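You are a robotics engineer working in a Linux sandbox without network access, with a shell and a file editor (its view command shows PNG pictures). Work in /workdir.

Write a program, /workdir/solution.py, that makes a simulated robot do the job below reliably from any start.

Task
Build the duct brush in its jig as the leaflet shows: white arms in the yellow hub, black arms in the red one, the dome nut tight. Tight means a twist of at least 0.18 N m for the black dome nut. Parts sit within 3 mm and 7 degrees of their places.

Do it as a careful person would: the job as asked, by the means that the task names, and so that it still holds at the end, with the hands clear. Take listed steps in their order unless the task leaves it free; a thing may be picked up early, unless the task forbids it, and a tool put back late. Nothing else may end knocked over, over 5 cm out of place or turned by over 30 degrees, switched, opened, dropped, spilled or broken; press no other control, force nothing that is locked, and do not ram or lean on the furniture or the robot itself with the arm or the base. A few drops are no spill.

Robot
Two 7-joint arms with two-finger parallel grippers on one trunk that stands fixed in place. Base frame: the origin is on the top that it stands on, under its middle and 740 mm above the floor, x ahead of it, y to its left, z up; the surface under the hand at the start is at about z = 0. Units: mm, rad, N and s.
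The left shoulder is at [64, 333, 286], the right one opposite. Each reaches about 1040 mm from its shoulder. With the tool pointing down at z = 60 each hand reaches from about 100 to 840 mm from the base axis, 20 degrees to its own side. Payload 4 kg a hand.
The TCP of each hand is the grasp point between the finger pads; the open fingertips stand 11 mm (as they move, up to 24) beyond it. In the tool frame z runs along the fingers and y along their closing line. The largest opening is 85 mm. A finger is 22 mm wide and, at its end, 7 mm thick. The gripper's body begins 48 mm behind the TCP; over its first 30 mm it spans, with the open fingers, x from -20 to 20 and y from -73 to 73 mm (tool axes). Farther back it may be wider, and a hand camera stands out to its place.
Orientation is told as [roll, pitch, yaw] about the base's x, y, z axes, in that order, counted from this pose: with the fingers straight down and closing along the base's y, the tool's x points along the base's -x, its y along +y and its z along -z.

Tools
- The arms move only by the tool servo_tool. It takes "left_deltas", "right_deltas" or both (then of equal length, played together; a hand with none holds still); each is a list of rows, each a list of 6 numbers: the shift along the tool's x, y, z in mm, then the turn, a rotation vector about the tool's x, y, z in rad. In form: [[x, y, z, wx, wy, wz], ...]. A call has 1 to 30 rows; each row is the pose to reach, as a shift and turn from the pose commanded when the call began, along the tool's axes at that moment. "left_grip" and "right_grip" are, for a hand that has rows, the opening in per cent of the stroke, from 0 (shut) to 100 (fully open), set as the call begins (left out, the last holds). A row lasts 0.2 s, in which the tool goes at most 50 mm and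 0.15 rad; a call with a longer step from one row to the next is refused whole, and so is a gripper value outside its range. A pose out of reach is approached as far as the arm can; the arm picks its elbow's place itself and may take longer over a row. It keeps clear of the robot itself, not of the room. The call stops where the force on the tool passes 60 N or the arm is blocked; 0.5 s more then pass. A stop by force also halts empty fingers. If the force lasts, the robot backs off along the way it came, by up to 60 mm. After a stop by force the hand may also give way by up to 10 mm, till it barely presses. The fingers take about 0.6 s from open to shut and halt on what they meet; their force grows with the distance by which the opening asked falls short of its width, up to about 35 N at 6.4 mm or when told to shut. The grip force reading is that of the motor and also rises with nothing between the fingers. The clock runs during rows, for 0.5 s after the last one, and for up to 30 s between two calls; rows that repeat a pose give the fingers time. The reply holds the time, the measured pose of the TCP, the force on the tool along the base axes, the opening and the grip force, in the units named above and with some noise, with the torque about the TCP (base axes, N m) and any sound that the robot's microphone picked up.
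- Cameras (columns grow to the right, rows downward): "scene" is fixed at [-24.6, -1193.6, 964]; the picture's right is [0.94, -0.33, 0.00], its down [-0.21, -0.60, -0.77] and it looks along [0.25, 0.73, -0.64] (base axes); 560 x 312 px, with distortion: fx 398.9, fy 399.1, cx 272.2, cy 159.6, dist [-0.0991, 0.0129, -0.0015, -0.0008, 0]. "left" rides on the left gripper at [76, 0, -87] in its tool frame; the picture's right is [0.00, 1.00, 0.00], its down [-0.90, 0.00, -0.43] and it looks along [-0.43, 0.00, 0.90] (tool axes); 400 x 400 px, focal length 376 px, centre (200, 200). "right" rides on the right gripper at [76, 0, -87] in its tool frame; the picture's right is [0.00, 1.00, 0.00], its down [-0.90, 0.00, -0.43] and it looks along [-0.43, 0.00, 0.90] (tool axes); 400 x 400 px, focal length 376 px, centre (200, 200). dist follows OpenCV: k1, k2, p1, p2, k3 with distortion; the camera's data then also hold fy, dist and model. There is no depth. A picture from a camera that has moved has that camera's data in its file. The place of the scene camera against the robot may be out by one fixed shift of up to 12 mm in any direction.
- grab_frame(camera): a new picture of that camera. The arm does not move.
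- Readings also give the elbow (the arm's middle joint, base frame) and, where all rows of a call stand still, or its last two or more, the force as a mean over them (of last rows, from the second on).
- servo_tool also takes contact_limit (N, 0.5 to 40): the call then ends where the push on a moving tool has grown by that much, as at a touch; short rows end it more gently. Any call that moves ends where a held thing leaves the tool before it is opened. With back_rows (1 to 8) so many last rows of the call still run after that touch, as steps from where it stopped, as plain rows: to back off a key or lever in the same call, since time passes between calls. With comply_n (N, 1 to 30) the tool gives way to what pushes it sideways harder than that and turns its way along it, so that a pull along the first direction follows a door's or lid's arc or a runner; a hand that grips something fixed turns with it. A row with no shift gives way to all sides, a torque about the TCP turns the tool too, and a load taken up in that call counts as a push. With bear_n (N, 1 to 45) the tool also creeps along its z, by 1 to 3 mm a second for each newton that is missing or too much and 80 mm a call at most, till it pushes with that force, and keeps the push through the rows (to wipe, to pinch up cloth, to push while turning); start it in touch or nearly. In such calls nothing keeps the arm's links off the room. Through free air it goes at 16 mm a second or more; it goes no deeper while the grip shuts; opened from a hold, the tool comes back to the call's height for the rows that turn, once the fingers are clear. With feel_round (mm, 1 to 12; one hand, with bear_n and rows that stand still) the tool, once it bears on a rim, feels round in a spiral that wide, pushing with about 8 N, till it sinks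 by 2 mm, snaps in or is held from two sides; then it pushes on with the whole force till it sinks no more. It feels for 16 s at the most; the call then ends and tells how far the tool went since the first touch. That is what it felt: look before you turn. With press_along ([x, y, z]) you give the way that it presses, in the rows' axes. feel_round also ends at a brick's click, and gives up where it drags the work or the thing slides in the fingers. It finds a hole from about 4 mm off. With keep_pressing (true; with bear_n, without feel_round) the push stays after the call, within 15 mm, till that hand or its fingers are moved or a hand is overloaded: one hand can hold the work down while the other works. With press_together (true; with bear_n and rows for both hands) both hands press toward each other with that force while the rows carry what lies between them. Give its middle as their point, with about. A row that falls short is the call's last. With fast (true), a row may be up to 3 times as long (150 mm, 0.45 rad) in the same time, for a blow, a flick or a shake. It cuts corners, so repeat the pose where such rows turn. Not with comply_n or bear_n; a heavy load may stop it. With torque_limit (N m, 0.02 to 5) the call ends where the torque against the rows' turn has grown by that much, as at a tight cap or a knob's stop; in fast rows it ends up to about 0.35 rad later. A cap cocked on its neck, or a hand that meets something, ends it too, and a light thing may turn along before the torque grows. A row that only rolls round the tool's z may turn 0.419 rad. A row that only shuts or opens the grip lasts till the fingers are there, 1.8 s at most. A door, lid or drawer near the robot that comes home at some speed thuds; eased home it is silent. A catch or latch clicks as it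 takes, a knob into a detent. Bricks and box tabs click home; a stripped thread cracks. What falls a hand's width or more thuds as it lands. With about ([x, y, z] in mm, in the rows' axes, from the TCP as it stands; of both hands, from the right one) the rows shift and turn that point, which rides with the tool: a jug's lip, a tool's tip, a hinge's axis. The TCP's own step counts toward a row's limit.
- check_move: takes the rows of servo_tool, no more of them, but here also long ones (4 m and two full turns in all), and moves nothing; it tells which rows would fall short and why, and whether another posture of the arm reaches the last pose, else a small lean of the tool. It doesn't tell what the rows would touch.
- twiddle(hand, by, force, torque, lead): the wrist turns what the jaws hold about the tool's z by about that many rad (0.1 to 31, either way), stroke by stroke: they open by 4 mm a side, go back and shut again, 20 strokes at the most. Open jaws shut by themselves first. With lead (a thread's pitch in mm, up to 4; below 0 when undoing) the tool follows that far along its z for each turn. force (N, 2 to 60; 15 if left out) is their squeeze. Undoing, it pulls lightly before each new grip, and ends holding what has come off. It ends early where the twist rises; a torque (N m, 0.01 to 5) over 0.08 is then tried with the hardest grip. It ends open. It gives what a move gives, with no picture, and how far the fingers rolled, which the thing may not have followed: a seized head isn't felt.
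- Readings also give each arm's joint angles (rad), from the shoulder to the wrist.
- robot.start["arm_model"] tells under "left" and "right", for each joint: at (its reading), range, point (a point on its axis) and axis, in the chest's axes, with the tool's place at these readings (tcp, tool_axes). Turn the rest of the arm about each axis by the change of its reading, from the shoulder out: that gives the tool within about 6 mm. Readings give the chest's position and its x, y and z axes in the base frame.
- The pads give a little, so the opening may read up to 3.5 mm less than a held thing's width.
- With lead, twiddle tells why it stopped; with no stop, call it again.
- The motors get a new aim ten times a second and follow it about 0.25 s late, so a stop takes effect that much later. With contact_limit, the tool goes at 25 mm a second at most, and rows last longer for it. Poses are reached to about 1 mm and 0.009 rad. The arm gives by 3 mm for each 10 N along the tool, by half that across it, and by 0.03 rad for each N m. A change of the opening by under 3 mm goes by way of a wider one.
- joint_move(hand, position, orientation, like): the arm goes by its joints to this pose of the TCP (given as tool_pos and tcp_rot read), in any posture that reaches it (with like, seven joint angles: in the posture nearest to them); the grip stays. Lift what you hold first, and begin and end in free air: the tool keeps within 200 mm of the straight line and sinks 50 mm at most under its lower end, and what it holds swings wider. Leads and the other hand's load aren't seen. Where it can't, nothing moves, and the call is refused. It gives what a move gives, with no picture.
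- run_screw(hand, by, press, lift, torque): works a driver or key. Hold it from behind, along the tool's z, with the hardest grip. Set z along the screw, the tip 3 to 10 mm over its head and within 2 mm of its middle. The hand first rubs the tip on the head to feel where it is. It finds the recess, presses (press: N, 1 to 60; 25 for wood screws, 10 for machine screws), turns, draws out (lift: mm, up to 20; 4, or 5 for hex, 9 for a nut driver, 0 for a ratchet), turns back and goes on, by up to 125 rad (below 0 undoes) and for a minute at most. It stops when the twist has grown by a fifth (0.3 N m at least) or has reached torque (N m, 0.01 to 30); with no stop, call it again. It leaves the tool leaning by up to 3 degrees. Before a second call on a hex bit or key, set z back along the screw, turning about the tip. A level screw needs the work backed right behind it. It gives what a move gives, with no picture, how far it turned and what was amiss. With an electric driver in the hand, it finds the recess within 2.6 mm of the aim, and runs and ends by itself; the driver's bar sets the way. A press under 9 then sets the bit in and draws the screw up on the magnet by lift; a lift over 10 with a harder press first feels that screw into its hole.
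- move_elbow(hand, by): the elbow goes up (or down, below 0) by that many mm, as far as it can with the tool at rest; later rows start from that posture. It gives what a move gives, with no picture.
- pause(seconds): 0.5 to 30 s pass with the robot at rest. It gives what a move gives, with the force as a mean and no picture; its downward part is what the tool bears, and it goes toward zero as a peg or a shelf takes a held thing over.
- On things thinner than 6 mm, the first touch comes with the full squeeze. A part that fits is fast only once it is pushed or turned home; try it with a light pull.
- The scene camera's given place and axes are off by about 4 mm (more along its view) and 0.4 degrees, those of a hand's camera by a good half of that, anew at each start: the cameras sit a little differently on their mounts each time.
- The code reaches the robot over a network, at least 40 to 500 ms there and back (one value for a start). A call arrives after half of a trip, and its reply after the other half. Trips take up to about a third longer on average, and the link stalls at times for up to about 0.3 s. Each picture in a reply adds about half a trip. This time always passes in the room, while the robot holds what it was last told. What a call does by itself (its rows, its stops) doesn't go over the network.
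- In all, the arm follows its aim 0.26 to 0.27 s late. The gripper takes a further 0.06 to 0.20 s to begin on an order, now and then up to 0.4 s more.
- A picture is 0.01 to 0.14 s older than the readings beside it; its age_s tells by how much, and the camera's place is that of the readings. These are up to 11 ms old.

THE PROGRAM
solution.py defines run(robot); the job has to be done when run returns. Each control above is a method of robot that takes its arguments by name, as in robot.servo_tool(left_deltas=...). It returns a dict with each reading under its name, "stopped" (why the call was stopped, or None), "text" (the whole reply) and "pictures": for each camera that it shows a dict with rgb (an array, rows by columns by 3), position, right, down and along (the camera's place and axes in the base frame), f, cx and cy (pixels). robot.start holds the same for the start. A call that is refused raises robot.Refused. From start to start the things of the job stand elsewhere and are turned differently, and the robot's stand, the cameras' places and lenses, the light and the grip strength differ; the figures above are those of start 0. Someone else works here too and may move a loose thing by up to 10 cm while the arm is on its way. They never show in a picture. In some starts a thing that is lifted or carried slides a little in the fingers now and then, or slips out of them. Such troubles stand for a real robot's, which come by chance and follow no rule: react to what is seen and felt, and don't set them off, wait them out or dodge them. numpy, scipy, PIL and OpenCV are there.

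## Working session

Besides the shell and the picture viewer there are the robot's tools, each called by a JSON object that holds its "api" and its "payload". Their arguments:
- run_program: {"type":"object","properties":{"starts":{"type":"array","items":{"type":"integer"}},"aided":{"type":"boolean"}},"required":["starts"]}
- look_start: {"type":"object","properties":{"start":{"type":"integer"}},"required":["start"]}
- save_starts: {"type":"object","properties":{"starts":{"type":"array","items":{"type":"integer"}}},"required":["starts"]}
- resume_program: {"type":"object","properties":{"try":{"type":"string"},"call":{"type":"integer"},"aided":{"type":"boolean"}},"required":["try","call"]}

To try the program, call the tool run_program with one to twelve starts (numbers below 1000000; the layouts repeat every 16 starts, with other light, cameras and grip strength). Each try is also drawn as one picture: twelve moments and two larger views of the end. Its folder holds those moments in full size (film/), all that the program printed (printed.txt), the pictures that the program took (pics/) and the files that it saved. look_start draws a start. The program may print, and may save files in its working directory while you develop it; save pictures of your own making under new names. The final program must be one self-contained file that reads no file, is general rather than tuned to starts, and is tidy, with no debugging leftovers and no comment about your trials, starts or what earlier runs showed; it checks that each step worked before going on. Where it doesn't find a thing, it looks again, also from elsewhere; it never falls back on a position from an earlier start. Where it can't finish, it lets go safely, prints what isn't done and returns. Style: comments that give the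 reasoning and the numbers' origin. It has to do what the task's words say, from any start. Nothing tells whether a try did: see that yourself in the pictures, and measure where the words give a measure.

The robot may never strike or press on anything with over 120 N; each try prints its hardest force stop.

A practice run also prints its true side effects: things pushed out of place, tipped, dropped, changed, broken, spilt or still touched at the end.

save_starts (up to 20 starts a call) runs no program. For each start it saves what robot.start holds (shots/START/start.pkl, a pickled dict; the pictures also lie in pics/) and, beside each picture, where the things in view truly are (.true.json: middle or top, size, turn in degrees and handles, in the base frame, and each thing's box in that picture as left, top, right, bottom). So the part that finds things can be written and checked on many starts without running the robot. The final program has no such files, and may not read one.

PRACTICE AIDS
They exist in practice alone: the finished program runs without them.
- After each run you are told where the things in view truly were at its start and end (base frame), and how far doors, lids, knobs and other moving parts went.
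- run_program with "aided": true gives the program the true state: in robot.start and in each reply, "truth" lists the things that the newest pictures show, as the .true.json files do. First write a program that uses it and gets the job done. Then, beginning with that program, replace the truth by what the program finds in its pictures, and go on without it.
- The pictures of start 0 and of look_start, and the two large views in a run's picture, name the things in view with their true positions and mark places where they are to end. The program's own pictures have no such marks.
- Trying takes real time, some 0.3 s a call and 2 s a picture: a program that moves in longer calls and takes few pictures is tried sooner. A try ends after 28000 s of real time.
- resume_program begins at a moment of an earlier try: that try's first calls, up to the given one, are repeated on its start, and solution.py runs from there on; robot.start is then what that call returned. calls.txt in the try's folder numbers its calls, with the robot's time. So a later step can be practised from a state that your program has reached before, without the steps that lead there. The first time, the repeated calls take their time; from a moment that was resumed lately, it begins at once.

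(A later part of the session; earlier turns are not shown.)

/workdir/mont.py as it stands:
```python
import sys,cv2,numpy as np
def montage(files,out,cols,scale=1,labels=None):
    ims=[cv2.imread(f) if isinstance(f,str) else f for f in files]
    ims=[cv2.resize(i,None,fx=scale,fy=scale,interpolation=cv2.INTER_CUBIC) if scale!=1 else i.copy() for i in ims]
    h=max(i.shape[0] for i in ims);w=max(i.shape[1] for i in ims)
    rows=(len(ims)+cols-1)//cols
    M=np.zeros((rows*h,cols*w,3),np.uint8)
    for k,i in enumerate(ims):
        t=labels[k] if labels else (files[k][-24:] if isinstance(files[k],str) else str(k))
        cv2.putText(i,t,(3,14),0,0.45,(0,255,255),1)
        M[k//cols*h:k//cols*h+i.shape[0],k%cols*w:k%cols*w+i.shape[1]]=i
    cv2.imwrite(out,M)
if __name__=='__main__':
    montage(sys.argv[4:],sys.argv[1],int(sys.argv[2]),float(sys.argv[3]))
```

{"api": "run_program", "payload": {"starts": [1,4,6]}}

```text
start 1: the program ran to its end; ended at 372 s after 129 calls; force stops 0; side effects: none; picture: runs/008_start1/film.png
truly, at the start (base frame, mm): round jig middle [355.0, 24.0, 21.0], turned -60.0 degrees; hexagon arbor middle [596.0, 284.0, 58.0], turned 51.0 degrees; yellow hub middle [284.0, 393.0, 23.0], turned -90.0 degrees; white brush arm middle [471.0, 291.0, 24.0], turned -11.0 degrees; white brush arm middle [173.0, 341.0, 15.0], turned -130.0 degrees; white brush arm middle [164.0, 210.0, 15.0], turned 92.0 degrees; white brush arm middle [544.0, 394.0, 17.0], turned -11.0 degrees; white brush arm middle [396.0, 370.0, 24.0], turned -12.0 degrees; white brush arm middle [266.0, 166.0, 16.0], turned 177.0 degrees; red hub middle [284.0, -313.0, 23.0], turned -90.0 degrees; black brush arm middle [256.0, -185.0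, 24.0], turned -90.0 degrees; black brush arm middle [203.0, -2.0, 15.0], turned -89.0 degrees; black brush arm middle [344.0, -185.0, 24.0], turned -90.0 degrees; black brush arm middle [161.0, -176.0, 15.0], turned -150.0 degrees; black brush arm middle [432.0, -185.0, 24.0], turned -90.0 degrees; black brush arm middle [479.0, -219.0, 24.0], turned -101.0 degrees
truly, at the end (base frame, mm): round jig middle [355.0, 24.0, 21.0], turned -60.0 degrees; hexagon arbor middle [596.0, 284.0, 58.0], turned 51.0 degrees; yellow hub middle [284.0, 393.0, 23.0], turned -90.0 degrees; white brush arm middle [471.0, 291.0, 24.0], turned -11.0 degrees; white brush arm middle [173.0, 341.0, 15.0], turned -130.0 degrees; white brush arm middle [164.0, 210.0, 15.0], turned 92.0 degrees; white brush arm middle [544.0, 394.0, 17.0], turned -11.0 degrees; white brush arm middle [396.0, 370.0, 24.0], turned -12.0 degrees; white brush arm middle [266.0, 166.0, 16.0], turned 177.0 degrees; red hub middle [284.0, -313.0, 23.0], turned -90.0 degrees; black brush arm middle [256.0, -185.0, 24.0], turned -90.0 degrees; black brush arm middle [203.0, -2.0, 15.0], turned -89.0 degrees; black brush arm middle [344.0, -185.0, 24.0], turned -90.0 degrees; black brush arm middle [161.0, -176.0, 15.0], turned -150.0 degrees; black dome nut middle [253.0, 512.0, 17.0], turned 79.0 degrees; black arm board middle [366.0, -240.0, 7.0], turned -90.0 degrees
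no ik left [254.16 384.61 118.72]
no ik right [ 395.05 -348.31  108.72]
no ik right [ 253.09 -315.35  118.72]
STOP stopped in row 7 (right hand): the force on the tool changed by as much as was asked; the commanded pose now lies on the row's line, as far along as the tool got
50 42.1 [249.8, -79.4, 22.1] [0.1, -0.4, 0.1] stopped in row 7 (right hand): the force on the tool changed by as much as was asked; the commanded pose now lies on the row's line, as far along as the tool got
STOP stopped in row 6 (right hand): the force on the tool changed by as much as was asked; the commanded pose now lies on the row's line, as far along as the tool got
35 29.5 [249.4, -79.6, 23.7] [-1.3, -0.9, 0.5] stopped in row 6 (right hand): the force on the tool changed by as much as was asked; the commanded pose now lies on the row's line, as far along as the tool got
STOP stopped in row 6 (right hand): the force on the tool changed by as much as was asked; the commanded pose now lies on the row's line, as far along as the tool got
15 12.3 [249.9, -78.4, 24.5] [0.1, -0.8, 1.1] stopped in row 6 (right hand): the force on the tool changed by as much as was asked; the commanded pose now lies on the row's line, as far along as the tool got
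STOP stopped in row 6 (right hand): the force on the tool changed by as much as was asked; the commanded pose now lies on the row's line, as far along as the tool got
0 0.0 [251.8, -80.5, 23.9] [0.0, -2.0, 1.2] stopped in row 6 (right hand): the force on the tool changed by as much as was asked; the commanded pose now lies on the row's line, as far along as the tool got

start 4: the program ran to its end; ended at 188 s after 60 calls; force stops 0; side effects: none; picture: runs/008_start4/film.png
truly, at the start (base frame, mm): round jig middle [396.0, -178.0, 21.0], turned -88.0 degrees; hexagon arbor middle [538.0, 317.0, 11.0], turned 153.0 degrees; yellow hub middle [312.0, 110.0, 23.0], turned -175.0 degrees; white brush arm middle [344.0, 318.0, 15.0], turned 126.0 degrees; white brush arm middle [188.0, 93.0, 17.0], turned -180.0 degrees; white brush arm middle [127.0, 12.0, 15.0], turned -160.0 degrees; white brush arm middle [411.0, 145.0, 24.0], turned 94.0 degrees; white brush arm middle [566.0, 127.0, 16.0], turned -15.0 degrees; white brush arm middle [218.0, -56.0, 15.0], turned -82.0 degrees; red hub middle [303.0, -559.0, 23.0], turned -72.0 degrees; black brush arm middle [300.0, -385.0, 24.0], turned -90.0 degrees; black brush arm middle [344.0, -385.0, 24.0], turned -90.0 degrees; black brush arm middle [187.0, -398.0, 15.0], turned -120.0 degrees; black brush arm middle [334.0, -286.0, 15.0], turned 15.0 degrees; black brush arm middle [442.0, -328.0, 24.0], turned 76.0 degrees; grey cover disc middle [426.0, -513.0, 18.0], turned -90.0 degrees
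truly, at the end (base frame, mm): round jig middle [396.0, -178.0, 21.0], turned -88.0 degrees; hexagon arbor middle [538.0, 317.0, 11.0], turned 153.0 degrees; yellow hub middle [312.0, 110.0, 23.0], turned -175.0 degrees; white brush arm middle [344.0, 318.0, 15.0], turned 126.0 degrees; white brush arm middle [188.0, 93.0, 17.0], turned -180.0 degrees; white brush arm middle [127.0, 12.0, 15.0], turned -160.0 degrees; white brush arm middle [566.0, 127.0, 16.0], turned -15.0 degrees; white brush arm middle [218.0, -56.0, 15.0], turned -82.0 degrees; red hub middle [303.0, -559.0, 23.0], turned -72.0 degrees; black brush arm middle [235.0, -201.0, 15.0], turned 48.0 degrees; black brush arm middle [300.0, -385.0, 24.0], turned -90.0 degrees; black brush arm middle [344.0, -385.0, 24.0], turned -90.0 degrees; black brush arm middle [187.0, -398.0, 15.0], turned -120.0 degrees; black brush arm middle [334.0, -286.0, 15.0], turned 15.0 degrees; black brush arm middle [442.0, -328.0, 24.0], turned 76.0 degrees; grey cover disc middle [426.0, -513.0, 18.0], turned -90.0 degrees
refused left [ 406.5  -193.88  141.44] it found no way there; nothing moved
refused left [ 379.82 -188.04  141.44] it found no way there; nothing moved
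refused left [ 394.89 -170.26  142.78] it found no way there; nothing moved

start 6: the program ran to its end; ended at 147 s after 44 calls; force stops 0; side effects: none; picture: runs/008_start6/film.png
truly, at the start (base frame, mm): round jig middle [280.0, 34.0, 21.0], turned 130.0 degrees; hexagon arbor middle [130.0, 264.0, 58.0], turned 44.0 degrees; yellow hub middle [223.0, 435.0, 23.0], turned 20.0 degrees; white brush arm middle [381.0, 338.0, 24.0], turned 5.0 degrees; white brush arm middle [132.0, 184.0, 15.0], turned 177.0 degrees; white brush arm middle [443.0, 46.0, 15.0], turned -25.0 degrees; white brush arm middle [577.0, 269.0, 15.0], turned 72.0 degrees; white brush arm middle [584.0, 373.0, 15.0], turned -16.0 degrees; white brush arm middle [476.0, 474.0, 24.0], turned 73.0 degrees; red hub middle [284.0, -313.0, 23.0], turned -90.0 degrees; black brush arm middle [300.0, -185.0, 24.0], turned -90.0 degrees; black brush arm middle [392.0, -166.0, 24.0], turned 0.0 degrees; black brush arm middle [373.0, 162.0, 15.0], turned 3.0 degrees; black brush arm middle [169.0, -344.0, 15.0], turned -137.0 degrees; black brush arm middle [441.0, -212.0, 24.0], turned -174.0 degrees; grey cover disc middle [419.0, -324.0, 18.0], turned 111.0 degrees
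truly, at the end (base frame, mm): round jig middle [280.0, 34.0, 21.0], turned 130.0 degrees; hexagon arbor middle [130.0, 264.0, 58.0], turned 44.0 degrees; yellow hub middle [223.0, 435.0, 23.0], turned 20.0 degrees; white brush arm middle [381.0, 338.0, 24.0], turned 5.0 degrees; white brush arm middle [132.0, 184.0, 15.0], turned 177.0 degrees; white brush arm middle [577.0, 269.0, 15.0], turned 72.0 degrees; white brush arm middle [584.0, 373.0, 15.0], turned -16.0 degrees; white brush arm middle [476.0, 474.0, 24.0], turned 73.0 degrees; red hub middle [284.0, -313.0, 23.0], turned -90.0 degrees; black brush arm middle [211.0, -150.0, 24.0], turned 122.0 degrees; black brush arm middle [300.0, -185.0, 24.0], turned -90.0 degrees; black brush arm middle [392.0, -166.0, 24.0], turned 0.0 degrees; black brush arm middle [373.0, 162.0, 15.0], turned 3.0 degrees; black brush arm middle [169.0, -344.0, 15.0], turned -137.0 degrees; black brush arm middle [441.0, -212.0, 24.0], turned -174.0 degrees; grey cover disc middle [419.0, -324.0, 18.0], turned 111.0 degrees
no ik left [261.51  58.88 138.72]
no ik left [359.68 490.38  88.72]
```

```bash
cd /workdir; for i in 1 4 6; do cp runs/008_start$i/close.pkl data/close$i.pkl; done; python3 - <<'E'
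from mont import *
import pickle
ims=[];L=[]
for i in (1,4,6):
    lay,S=pickle.load(open(f'data/close{i}.pkl','rb'))
    print(i,[(k,s[1]) for k,s in enumerate(S)])
    for k,s in enumerate(S):
        if s[1] in('arbor','arborL','nut','nutU') : ims.append(s[2]['rgb'][60:340,60:340,::-1]);L.append(f'{i} {k} {s[1]}')
montage(ims,'v/s.png',5,1.4,L)
E
```

```text
1 [(0, 'jig'), (1, 'jig'), (2, 'jig'), (3, 'jig'), (4, 'jig'), (5, 'jig'), (6, 'jig'), (7, 'jig'), (8, 'jig'), (9, 'jig'), (10, 'jig'), (11, 'jig'), (12, 'yellow'), (13, 'yellow'), (14, 'yellow'), (15, 'yellow'), (16, 'disc'), (17, 'disc'), (18, 'disc'), (19, 'disc'), (20, 'red'), (21, 'red'), (22, 'red'), (23, 'red'), (24, 'barm'), (25, 'barm'), (26, 'barm'), (27, 'barm'), (28, 'arbor'), (29, 'arbor'), (30, 'arbor'), (31, 'arbor'), (32, 'finger100'), (33, 'finger50'), (34, 'finger35'), (35, 'finger15'), (36, 'finger0')]
4 [(0, 'jig'), (1, 'jig'), (2, 'jig'), (3, 'arborL'), (4, 'arborL'), (5, 'arborL'), (6, 'arborL'), (7, 'arborL'), (8, 'nut'), (9, 'nut'), (10, 'nut'), (11, 'nut'), (12, 'nut'), (13, 'warmL'), (14, 'warmL'), (15, 'warmL'), (16, 'warmL')]
6 [(0, 'jig'), (1, 'jig'), (2, 'jig'), (3, 'jig'), (4, 'jig'), (5, 'nutU'), (6, 'nutU'), (7, 'nutU'), (8, 'nutU'), (9, 'tray'), (10, 'tray'), (11, 'tray'), (12, 'tray')]
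```

View /workdir/v/s.png

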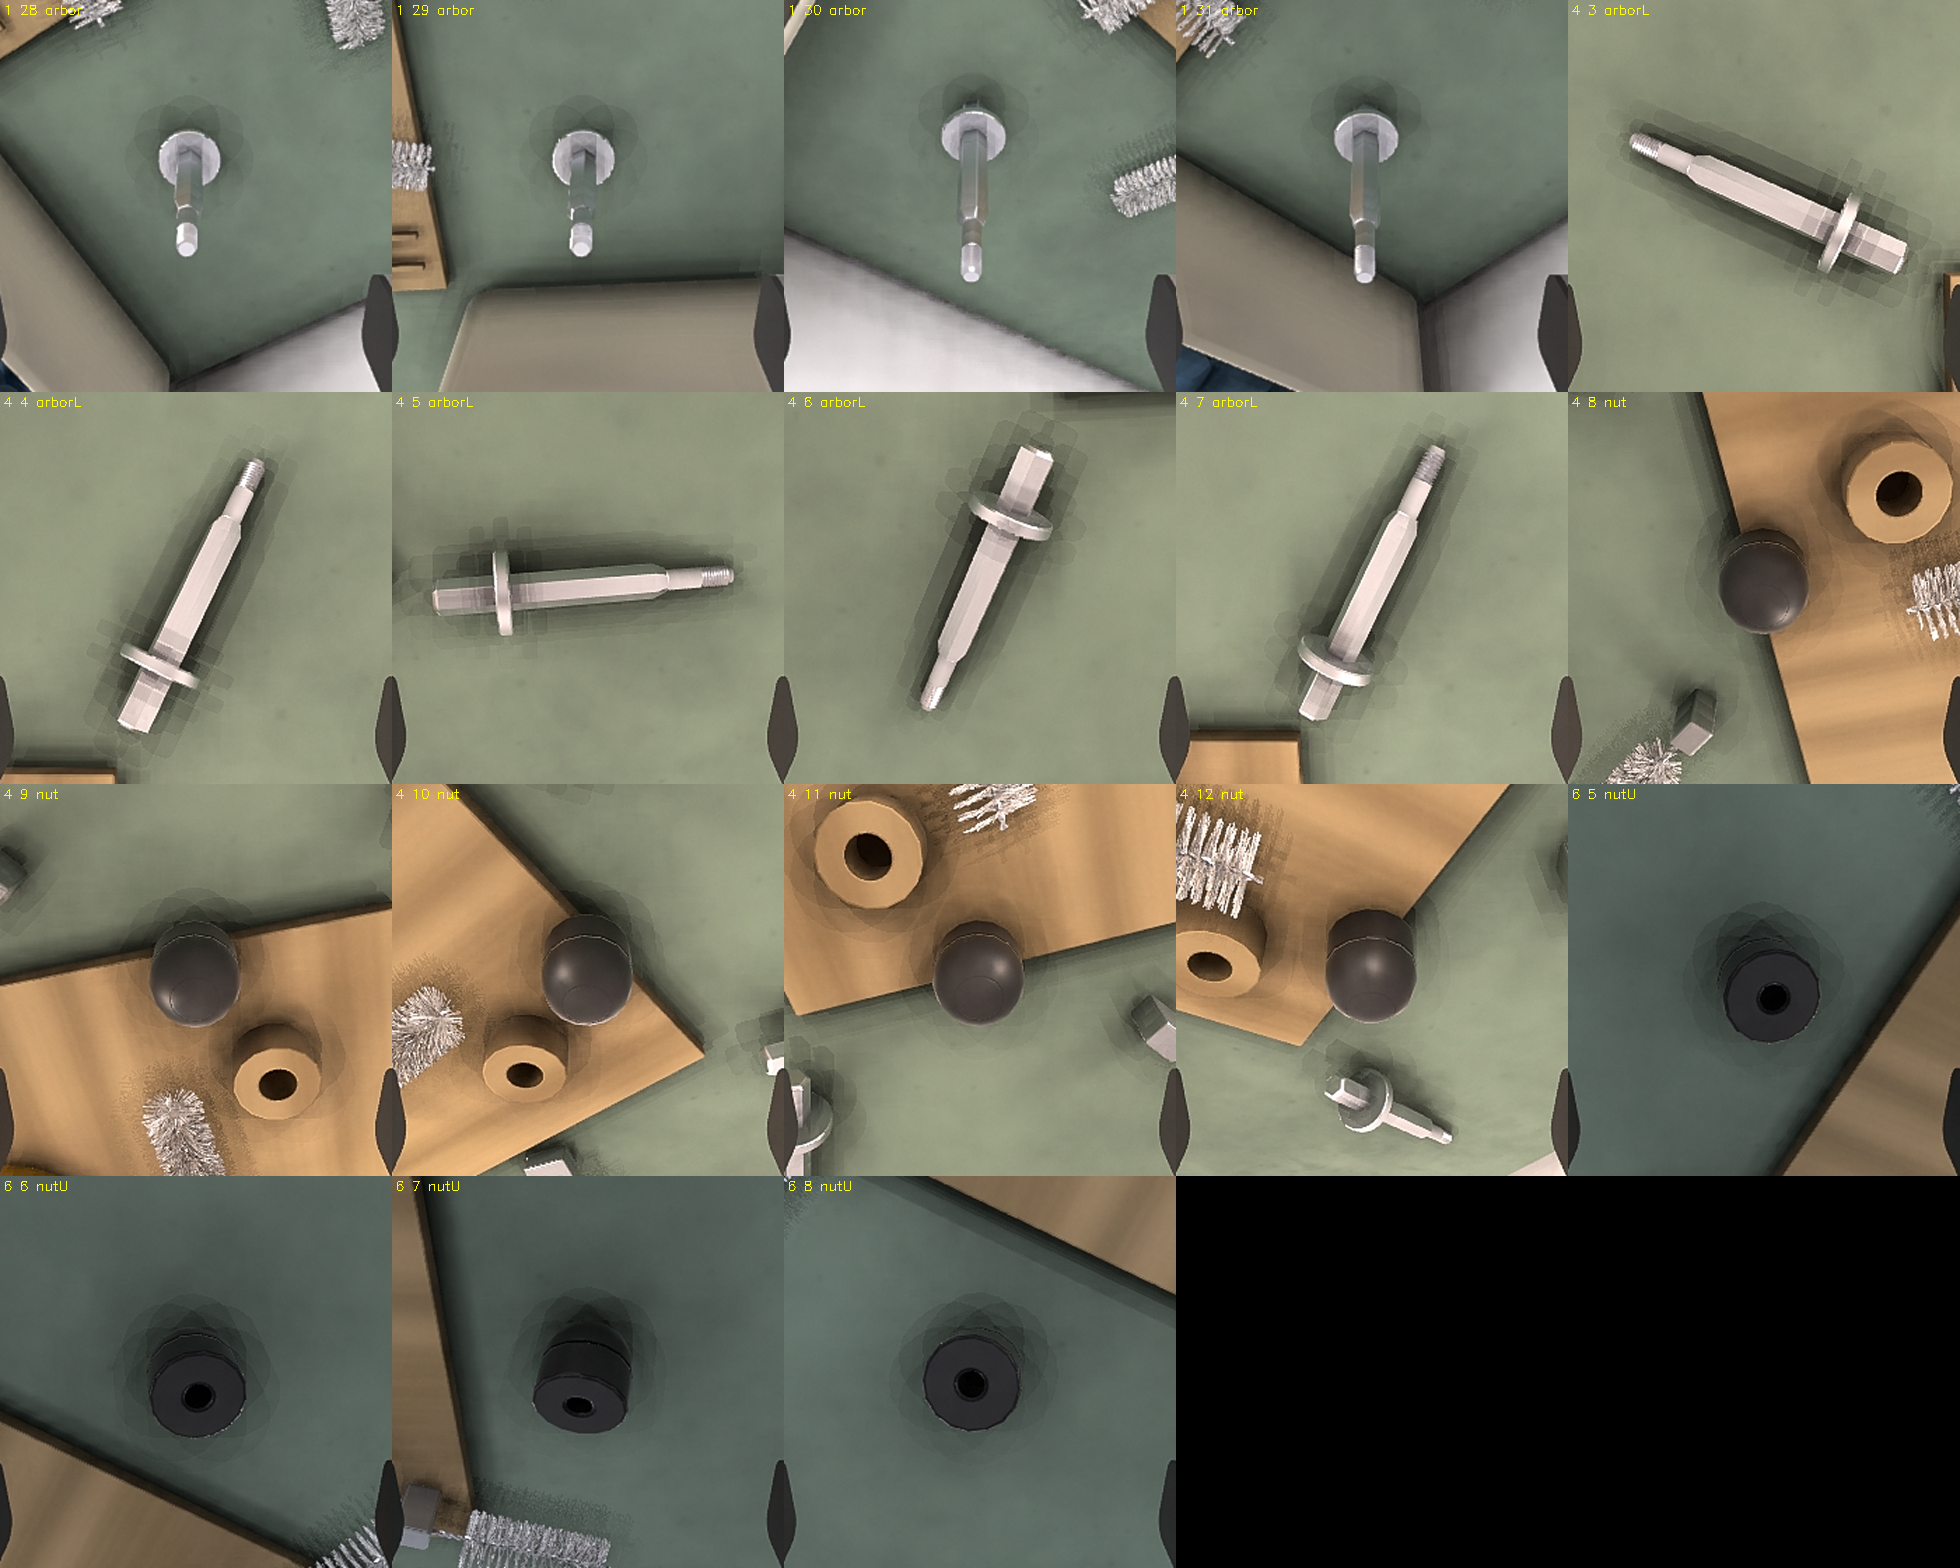

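```bash
cd /workdir; cat > meas.py <<'E'
# development only: measure the parts' sizes by bundle adjustment on edges
import numpy as np,cv2,pickle
from scipy.spatial.transform import Rotation as Rot
from scipy.optimize import least_squares
from mont import montage
np.set_printoptions(precision=2,suppress=True,linewidth=200)
def rv(v): return Rot.from_rotvec(v).as_matrix()
class V:
    def __init__(s,c,h):
        s.c=c;s.h=h;s.p0=np.array(c['position']);s.R0=Rot.from_matrix(np.c_[c['right'],c['down'],c['along']]).as_matrix()
        s.L=cv2.GaussianBlur(np.log(c['rgb'].astype(np.float32)+15),(0,0),0.6)
    def cam(s,m): return s.p0+s.R0@m[:3], s.R0@rv(m[3:]/100)
    def pr(s,P,m):
        p,R=s.cam(m);X=(P-p)@R;return X[:,:2]/X[:,2:]*s.c['f']+199.5
def ring(r,z,n=48):
    a=np.arange(n)*2*np.pi/n;return np.c_[r*np.cos(a),r*np.sin(a),np.full(n,z)],np.c_[-np.sin(a),np.cos(a),0*a]
def line(a,b,n=5):
    a=np.array(a,float);b=np.array(b,float);t=np.linspace(.2,.8,n)[:,None];return a+(b-a)*t,np.tile((b-a)/np.linalg.norm(b-a),(n,1))
def poly(P,n=4): return cat([line(P[i],P[(i+1)%len(P)],n) for i in range(len(P))])
def cat(L): return np.vstack([l[0] for l in L]),np.vstack([l[1] for l in L])
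def hexa(af,z,a0=0): return poly([[af/3**.5*np.cos(a0+k*np.pi/3),af/3**.5*np.sin(a0+k*np.pi/3),z] for k in range(6)])
def sil(r,z0,z1,eye,n=6):
    a=np.arctan2(eye[1],eye[0]);d=np.arccos(min(1,r/np.hypot(*eye[:2])))
    return cat([line([r*np.cos(a+s*d),r*np.sin(a+s*d),z0],[r*np.cos(a+s*d),r*np.sin(a+s*d),z1],n) for s in(1,-1)])
def incyl(Q,L): return np.any([(np.hypot(Q[...,0],Q[...,1])<r-.15)&(Q[...,2]>a+.1)&(Q[...,2]<b-.1) for r,a,b in L],0)
def run(views,model,x0,free,mounts,freem=False,radii=(8,5,3,2,1.5,1.5),out=None):
    x=dict(x0);hs=sorted(set(v.h for v in views))
    def pose(x): return np.array([x['x'],x['y'],x['z']]),rv([np.radians(x.get('tx',0)),np.radians(x.get('ty',0)),0])@rv([0,0,np.radians(x['yaw'])]) if 'R' not in x else rv(np.radians([x['tx'],x['ty'],x['yaw']]))@x['R']
    for rad in radii:
        C=[];p,R=pose(x)
        for v in views:
            m=mounts[v.h];eye=(v.cam(m)[0]-p)@R
            (P,T),ins=model(x,eye);d=eye-P;d/=np.linalg.norm(d,axis=1)[:,None]
            vis=~ins(P[:,None]+d[:,None]*np.r_[.6,1,1.5,2:60:1.5][None,:,None]).any(1)
            u=v.pr(P@R.T+p,m);t=v.pr((P+T*.1)@R.T+p,m)-u;t/=np.linalg.norm(t,axis=1)[:,None];n=t[:,::-1]*[1,-1]
            vis&=(u.min(1)>4)&(u.max(1)<395)&~((u[:,1]>252)&(abs(u[:,0]-200)>125))
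            o=np.arange(-rad-1,rad+1.01,.25);g=0
            for k in(-1,0,1):
                q=(u[:,None]+o[None,:,None]*n[:,None]+k*t[:,None]).astype(np.float32);g=g+cv2.remap(v.L,q[...,0],q[...,1],cv2.INTER_CUBIC)/3
            G=np.linalg.norm(g[:,4:]-g[:,:-4],axis=2);o=o[2:-2]
            pk=(G[:,1:-1]>=G[:,2:])&(G[:,1:-1]>=G[:,:-2]);i=np.argmax(np.minimum(G[:,1:-1],.4)*pk*np.exp(-.5*(o[1:-1]/rad*1.2)**2),1)+1;r=np.arange(len(i))
            off=o[i]+.25*np.clip(.5*(G[r,i-1]-G[r,i+1])/(G[r,i-1]-2*G[r,i]+G[r,i+1]-1e-9),-.5,.5)
            w=np.clip(G[r,i]/.12,0,1)*vis*pk[r,i-1];C.append((v,eye,u+off[:,None]*n,n,w,u,vis))
        def unpack(z):
            y=dict(x);y.update(zip(free,z));M=dict(mounts)
            if freem:
                for k,h in enumerate(hs):M[h]=z[len(free)+6*k:len(free)+6*k+6]
            return y,M
        def res(z):
            y,M=unpack(z);p,R=pose(y)
            return np.concatenate([((v.pr(model(y,eye)[0][0]@R.T+p,M[v.h])-q)*n).sum(1)*w for v,eye,q,n,w,_,_ in C]+[(z-z0)*.02])
        z0=np.r_[[x[k] for k in free],np.concatenate([mounts[h] for h in hs]) if freem else []]
        s=least_squares(res,z0,loss='cauchy',f_scale=rad/4,max_nfev=15);x,M=unpack(s.x);mounts.update(M)
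    print({k:round(float(x[k]),2) for k in free},{h:mounts[h] for h in hs} if freem else '','rms',[round(float(np.median(abs(((u-q)*n).sum(1)[w>.5]))),2) for v,e,q,n,w,u,_ in C])
    ims=[]
    for v,eye,q,n,w,u,vis in C:
        c=np.clip(u.mean(0).astype(int),100,300) if np.ptp(u,axis=0).max()<190 else None
        k=4 if c is not None else 2
        im=cv2.resize(v.c['rgb'][:,:,::-1],None,fx=k,fy=k,interpolation=cv2.INTER_CUBIC)
        for a,ww in zip(u[vis],w[vis]):cv2.circle(im,tuple(np.round((a+.5)*k-.5).astype(int)),1,(0,0,255) if ww>.5 else(255,0,255),-1)
        ims.append(im[(c[1]-100)*4:(c[1]+100)*4,(c[0]-100)*4:(c[0]+100)*4] if c is not None else im)
    return x,ims
def load(i,name): return [V(s[2],s[0]) for s in pickle.load(open(f'data/close{i}.pkl','rb'))[1] if s[1]==name]
def jig(x,eye): return cat([ring(x['R1'],x['h1']),ring(x['r'],x['h'],32),hexa(x['af'],x['h'])]),lambda Q:incyl(Q,[(x['R1'],0,x['h1']),(x['r'],0,x['h']),(x['r']+3,0,25)])
E
python3 - <<'E'
from meas import *
M={}
ims=[]
for i,(px,py,yaw) in {1:(355,24,-60),4:(396,-178,-88),6:(280,34,130)}.items():
  for h in ('left','right') if i==1 else ('left',):
    M[i]=M.get(i,{'left':np.zeros(6),'right':np.zeros(6)})
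    vs=[v for v in load(i,'jig') if v.h==h]
    x=dict(x=px,y=py,z=0,yaw=yaw+30,R1=65,h1=12,r=22,h=42,af=13)
    if i==1:
        x,im=run(vs,jig,x,['x','y','yaw','R1','h1','r','af'],M[i],True,radii=(14,10,8,5,3,2,1.5,1.5));ims+=im[:2];X=x
    else:
        x.update({k:X[k] for k in('R1','h1','r','af')});run(vs,jig,x,['x','y','yaw'],M[i],True,radii=(14,10,8,5,3,2,1.5,1.5))
pickle.dump(M,open('data/mounts.pkl','wb'))
montage(ims[:2],'v/s.png',2)
E
```

```text
{'x': 355.63, 'y': 23.24, 'yaw': -30.45, 'R1': 64.95, 'h1': 15.0, 'r': 19.94, 'af': 11.6} {'left': array([ 2.8 , -0.05, -2.73, -0.26,  0.16,  0.75])} rms [0.28, 0.21, 0.23, 0.23, 0.22, 0.21]
{'x': 354.37, 'y': 24.24, 'yaw': -28.87, 'R1': 65.22, 'h1': 15.23, 'r': 20.13, 'af': 11.72} {'right': array([ 0.64, -0.87, -2.01, -0.57, -0.42,  0.11])} rms [0.18, 0.22, 0.22, 0.22, 0.23, 0.29]
{'x': 396.2, 'y': -179.03, 'yaw': -57.32} {'left': array([-1.01, -1.8 , -1.99, -0.44,  0.54, -1.3 ])} rms [0.23, 0.16, 0.23]
{'x': 278.69, 'y': 34.2, 'yaw': 158.84} {'left': array([ 1.64, -2.81, -1.17, -0.71, -0.51,  2.16])} rms [0.19, 0.26, 0.28, 0.21, 0.25]
```

View /workdir/v/s.png

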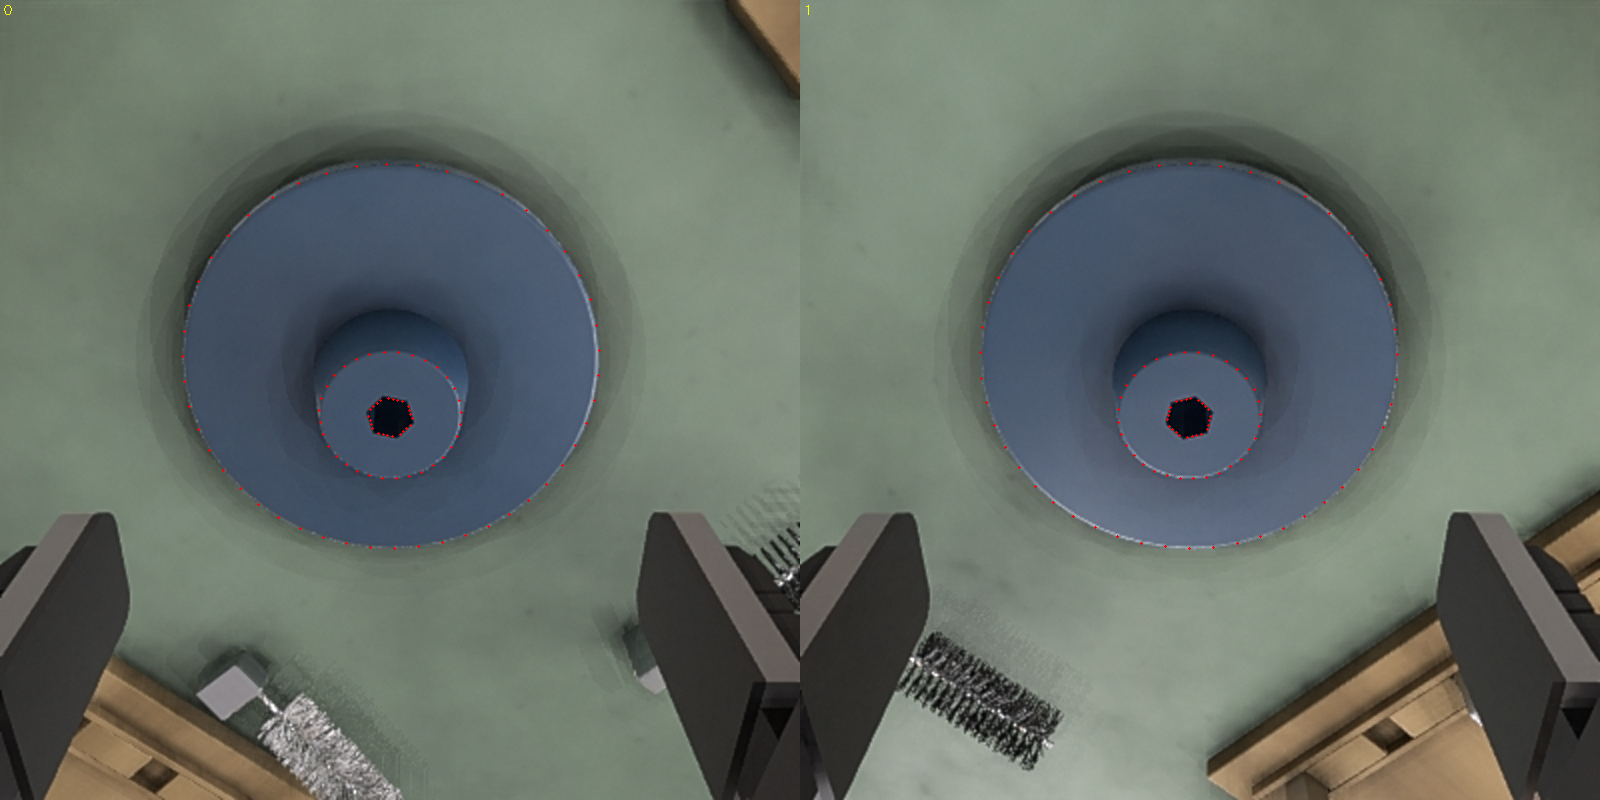

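```bash
cd /workdir; sed -i 's/s.L=cv2.GaussianBlur(np.log(c\[.rgb.\].astype(np.float32)+15),(0,0),0.6)/s.L=cv2.GaussianBlur(c["rgb"].astype(np.float32)\/c["rgb"].mean(),(0,0),0.5)/; s/+\[(z-z0)\*.02\])/+[(z-z0)*.02]+[M[h]*[.3,.3,.3,3,3,3] for h in hs if freem])/' meas.py; python3 - <<'E'
from meas import *
M={}
for i,(px,py,yaw) in {1:(355,24,-60),4:(396,-178,-88),6:(280,34,130)}.items():
  for h in ('left','right') if i==1 else ('left',):
    M[i]=M.get(i,{'left':np.zeros(6),'right':np.zeros(6)})
    vs=[v for v in load(i,'jig') if v.h==h]
    x=dict(x=px,y=py,z=0,yaw=yaw+30,R1=65,h1=14,r=20,h=42,af=12.4)
    x,im=run(vs,jig,x,['x','y','yaw','h1','r','af'],M[i],True,radii=(14,10,8,5,3,2,1.5,1.5))
    if i==1:
      for v in vs: print('    ',end='');run([v],jig,x,['x','y','z','yaw'],M[i],radii=(3,2,1.5))
pickle.dump(M,open('data/mounts.pkl','wb'))
M=M[1]
def hub(x,eye):
    L=[ring(x['R'],x['h1']),ring(x['r'],x['h'],24),hexa(x['af'],x['h'],np.radians(x['ha']))]
    for k in range(6):
        L.append(poly(np.array([[x['a'],-x['w'],x['h1']],[x['b'],-x['w'],x['h1']],[x['b'],x['w'],x['h1']],[x['a'],x['w'],x['h1']]])@rv([0,0,k*np.pi/3]).T))
    return cat(L),lambda Q:incyl(Q,[(x['R'],0,x['h1']),(x['r'],0,x['h'])])
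ims=[]
for name,p,best in(('yellow',(284,393),(0,30)),('red',(284,-313),(0,30))):
  for yaw in best:
   for ha in (0,30):
    x=dict(x=p[0],y=p[1],z=9,yaw=yaw,R=48.5,h1=14,r=13,h=28,af=12.4,ha=ha,a=27,b=44,w=6.5)
    print(name,yaw,ha,end=' ');x,im=run(load(1,name),hub,x,['x','y','yaw','R','h1','h','r','af','a','b','w','ha'],M,radii=(6,5,3,2,1.5));ims.append(im[0])
montage(ims,'v/s.png',4,.55)
E
```

```text
{'x': 355.63, 'y': 23.24, 'yaw': -29.71, 'h1': 14.95, 'r': 19.92, 'af': 11.96} {'left': array([ 2.34,  0.09, -2.91, -0.18,  0.37,  0.11])} rms [0.24, 0.16, 0.16, 0.23, 0.17, 0.19]
    {'x': 355.66, 'y': 23.31, 'z': -0.31, 'yaw': -30.12}  rms [0.25]
    {'x': 355.64, 'y': 23.2, 'z': -0.01, 'yaw': -29.76}  rms [0.18]
    {'x': 355.49, 'y': 23.14, 'z': 0.35, 'yaw': -29.55}  rms [0.15]
    {'x': 355.57, 'y': 23.46, 'z': 0.47, 'yaw': -29.75}  rms [0.16]
    {'x': 355.6, 'y': 23.27, 'z': -0.03, 'yaw': -29.77}  rms [0.14]
    {'x': 355.31, 'y': 22.95, 'z': -0.4, 'yaw': -29.65}  rms [0.22]
{'x': 354.39, 'y': 24.24, 'yaw': -29.12, 'h1': 15.32, 'r': 20.04, 'af': 12.0} {'right': array([ 0.67, -0.68, -1.33, -0.5 , -0.42, -0.01])} rms [0.17, 0.19, 0.17, 0.18, 0.19, 0.24]
    {'x': 354.37, 'y': 24.26, 'z': 0.18, 'yaw': -29.32}  rms [0.16]
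    {'x': 354.5, 'y': 24.15, 'z': -0.28, 'yaw': -28.7}  rms [0.24]
    {'x': 354.35, 'y': 24.31, 'z': -0.26, 'yaw': -29.78}  rms [0.19]
    {'x': 354.3, 'y': 24.24, 'z': 0.17, 'yaw': -28.96}  rms [0.17]
    {'x': 354.42, 'y': 24.22, 'z': 0.02, 'yaw': -29.7}  rms [0.19]
    {'x': 354.28, 'y': 24.48, 'z': 0.27, 'yaw': -27.06}  rms [0.28]
{'x': 396.27, 'y': -179.09, 'yaw': -57.01, 'h1': 14.84, 'r': 19.82, 'af': 12.16} {'left': array([ 0.57, -1.32, -0.87, -0.21, -0.11, -0.05])} rms [0.23, 0.18, 0.25]
{'x': 278.73, 'y': 34.22, 'yaw': 159.79, 'h1': 15.2, 'r': 20.01, 'af': 12.06} {'left': array([ 0.53, -2.5 , -0.48, -0.55, -0.02,  1.11])} rms [0.17, 0.2, 0.22, 0.23, 0.27]
yellow 0 0 Traceback (most recent call last):
  File "<stdin>", line 23, in <module>
  File "/workdir/meas.py", line 30, in run
    C=[];p,R=pose(x)
             ~~~~^^^
  File "/workdir/meas.py", line 28, in pose
    def pose(x): return np.array([x['x'],x['y'],x['z']]),rv([np.radians(x.get('tx',0)),np.radians(x.get('ty',0)),0])@rv([0,0,np.radians(x['yaw'])]) if 'R' not in x else rv(np.radians([x['tx'],x['ty'],x['yaw']]))@x['R']
                                                                                                                                                                                        ~^^^^^^
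KeyError: 'tx'
```

View /workdir/v/s.png

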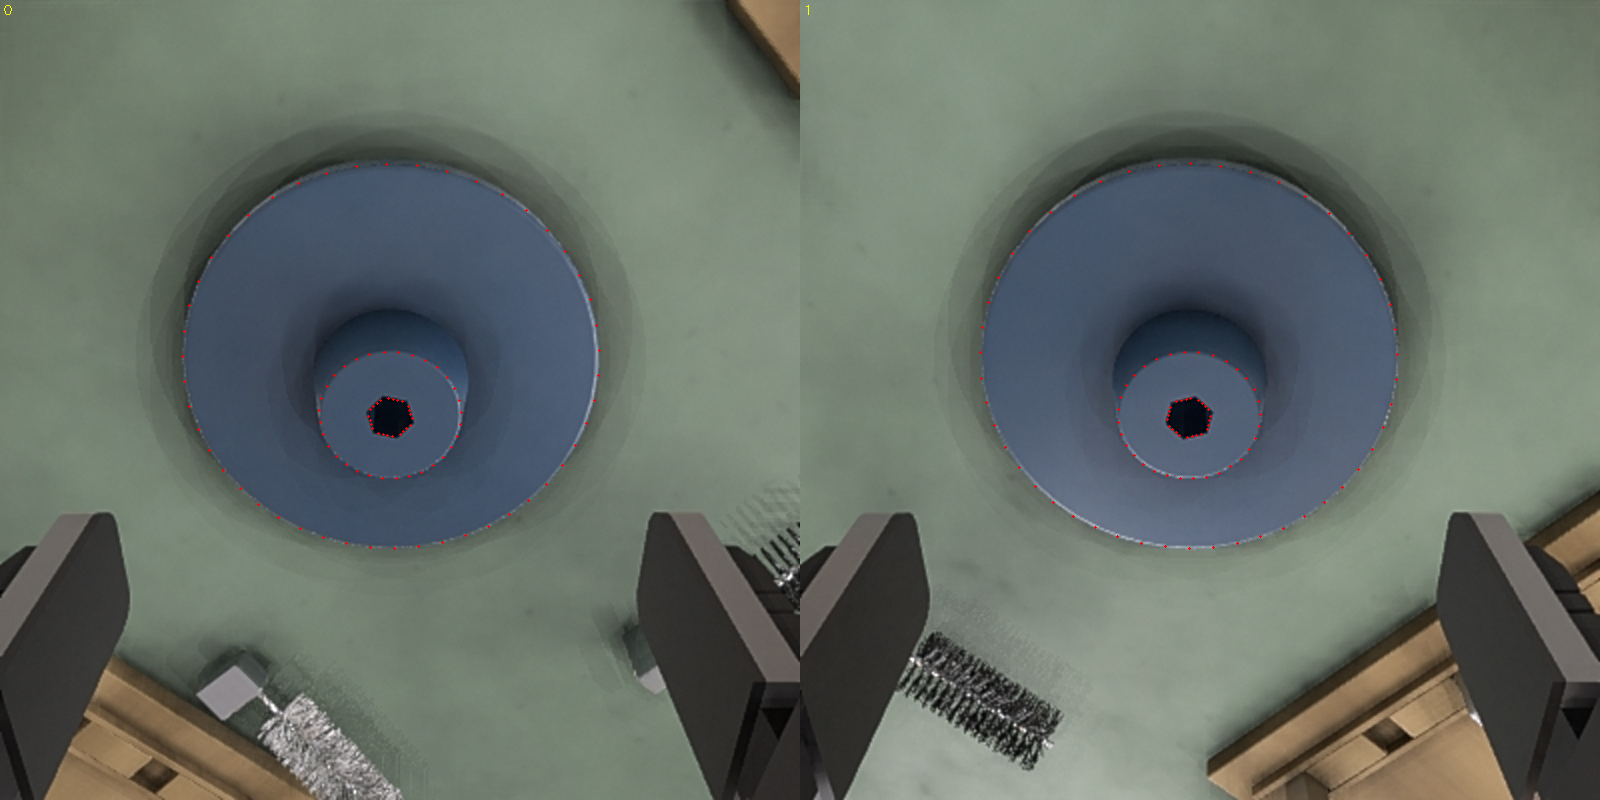

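```bash
cd /workdir; sed -i "s/if 'R' not in x else/if 'ROT' not in x else/; s/@x\['R'\]$/@x['ROT']/" meas.py; python3 - <<'E'
from meas import *
MM=pickle.load(open('data/mounts.pkl','rb'));M=MM[1]
def hub(x,eye):
    L=[ring(x['R'],x['h1']),ring(x['r'],x['h'],24),hexa(x['af'],x['h'],np.radians(x['ha']))]
    for k in range(6):
        L.append(poly(np.array([[x['a'],-x['w'],x['h1']],[x['b'],-x['w'],x['h1']],[x['b'],x['w'],x['h1']],[x['a'],x['w'],x['h1']]])@rv([0,0,k*np.pi/3]).T))
    return cat(L),lambda Q:incyl(Q,[(x['R'],0,x['h1']),(x['r'],0,x['h'])])
ims=[]
for name,p,yaw,ha in(('yellow',(284,393),30,0),('yellow',(284,393),30,30),('red',(284,-313),0,0),('red',(284,-313),0,30)):
    x=dict(x=p[0],y=p[1],z=9,yaw=yaw,R=48.5,h1=14,r=13,h=28,af=12.4,ha=ha,a=27,b=44,w=6.5)
    print(name,yaw,ha,end=' ');x,im=run(load(1,name),hub,x,['x','y','yaw','R','h1','h','r','af','a','b','w','ha'],M,radii=(6,5,3,2,1.5));ims.append(im[0])
def disc(x,eye): return cat([ring(x['R'],x['h1']),ring(x['r'],x['h'],24),ring(x['ri'],x['h'],24)]),lambda Q:incyl(Q,[(x['R'],0,x['h1']),(x['r'],0,x['h'])])
x=dict(x=426,y=-352,z=9,yaw=0,R=49,h1=4,r=13,h=17,ri=8)
vs=load(1,'disc')
x,im=run(vs,disc,x,['x','y','R','h1','h','r','ri'],M,radii=(30,20,10,6,5,3,2,1.5));ims.append(im[2])
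def nut(x,eye):
    L=[ring(x['R'],x['h1'],24),sil(x['R'],0,x['h1'],eye),ring(x['R'],0,24)]
    c=np.array([0,0,x['hc']]);d=eye-c;D=np.linalg.norm(d);d/=D;a=np.cross(d,[0,0,1]);a/=np.linalg.norm(a);b=np.cross(d,a);t=np.linspace(np.pi,2*np.pi,16)[:,None];r=x['rs']
    L.append((c+d*r*r/D+r*(a*np.cos(t)+b*np.sin(t)),-a*np.sin(t)+b*np.cos(t)))
    return cat(L),lambda Q:incyl(Q,[(x['R'],0,x['h1'])])|(np.linalg.norm(Q-c,axis=-1)<r-.3)
x=dict(x=429,y=240,z=9,yaw=0,R=16,h1=18,hc=20,rs=16)
x,im=run(load(4,'nut'),nut,x,['x','y','R','h1','hc','rs'],MM[4],radii=(6,5,3,2,1.5));ims.append(im[4])
montage(ims,'v/s.png',3,.7)
E
```

```text
yellow 30 0 {'x': 284.74, 'y': 392.33, 'yaw': 29.9, 'R': 48.94, 'h1': 15.62, 'h': 28.07, 'r': 13.06, 'af': 12.86, 'a': 27.89, 'b': 44.28, 'w': 6.17, 'ha': -20.4}  rms [0.14, 0.38, 0.25, 0.33]
yellow 30 30 {'x': 284.74, 'y': 392.33, 'yaw': 29.9, 'R': 48.94, 'h1': 15.63, 'h': 28.13, 'r': 13.06, 'af': 12.1, 'a': 27.89, 'b': 44.28, 'w': 6.17, 'ha': 29.89}  rms [0.13, 0.34, 0.23, 0.31]
red 0 0 {'x': 283.18, 'y': -312.75, 'yaw': -0.09, 'R': 49.0, 'h1': 15.55, 'h': 27.88, 'r': 13.1, 'af': 12.11, 'a': 27.98, 'b': 44.37, 'w': 6.19, 'ha': -0.26}  rms [0.15, 0.14, 0.16, 0.24]
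red 0 30 {'x': 283.18, 'y': -312.76, 'yaw': -0.09, 'R': 49.0, 'h1': 15.55, 'h': 27.87, 'r': 13.1, 'af': 13.18, 'a': 27.98, 'b': 44.37, 'w': 6.19, 'ha': 15.92}  rms [0.18, 0.16, 0.19, 0.28]
{'x': 430.29, 'y': -358.85, 'R': 49.06, 'h1': 4.19, 'h': 15.92, 'r': 7.5, 'ri': 7.5}  rms [0.33, 0.42, 0.21, 0.23]
{'x': 429.58, 'y': 238.94, 'R': 15.7, 'h1': 14.11, 'hc': 17.5, 'rs': 15.48}  rms [0.29, 0.37, 0.25, 0.34, 0.28]
```

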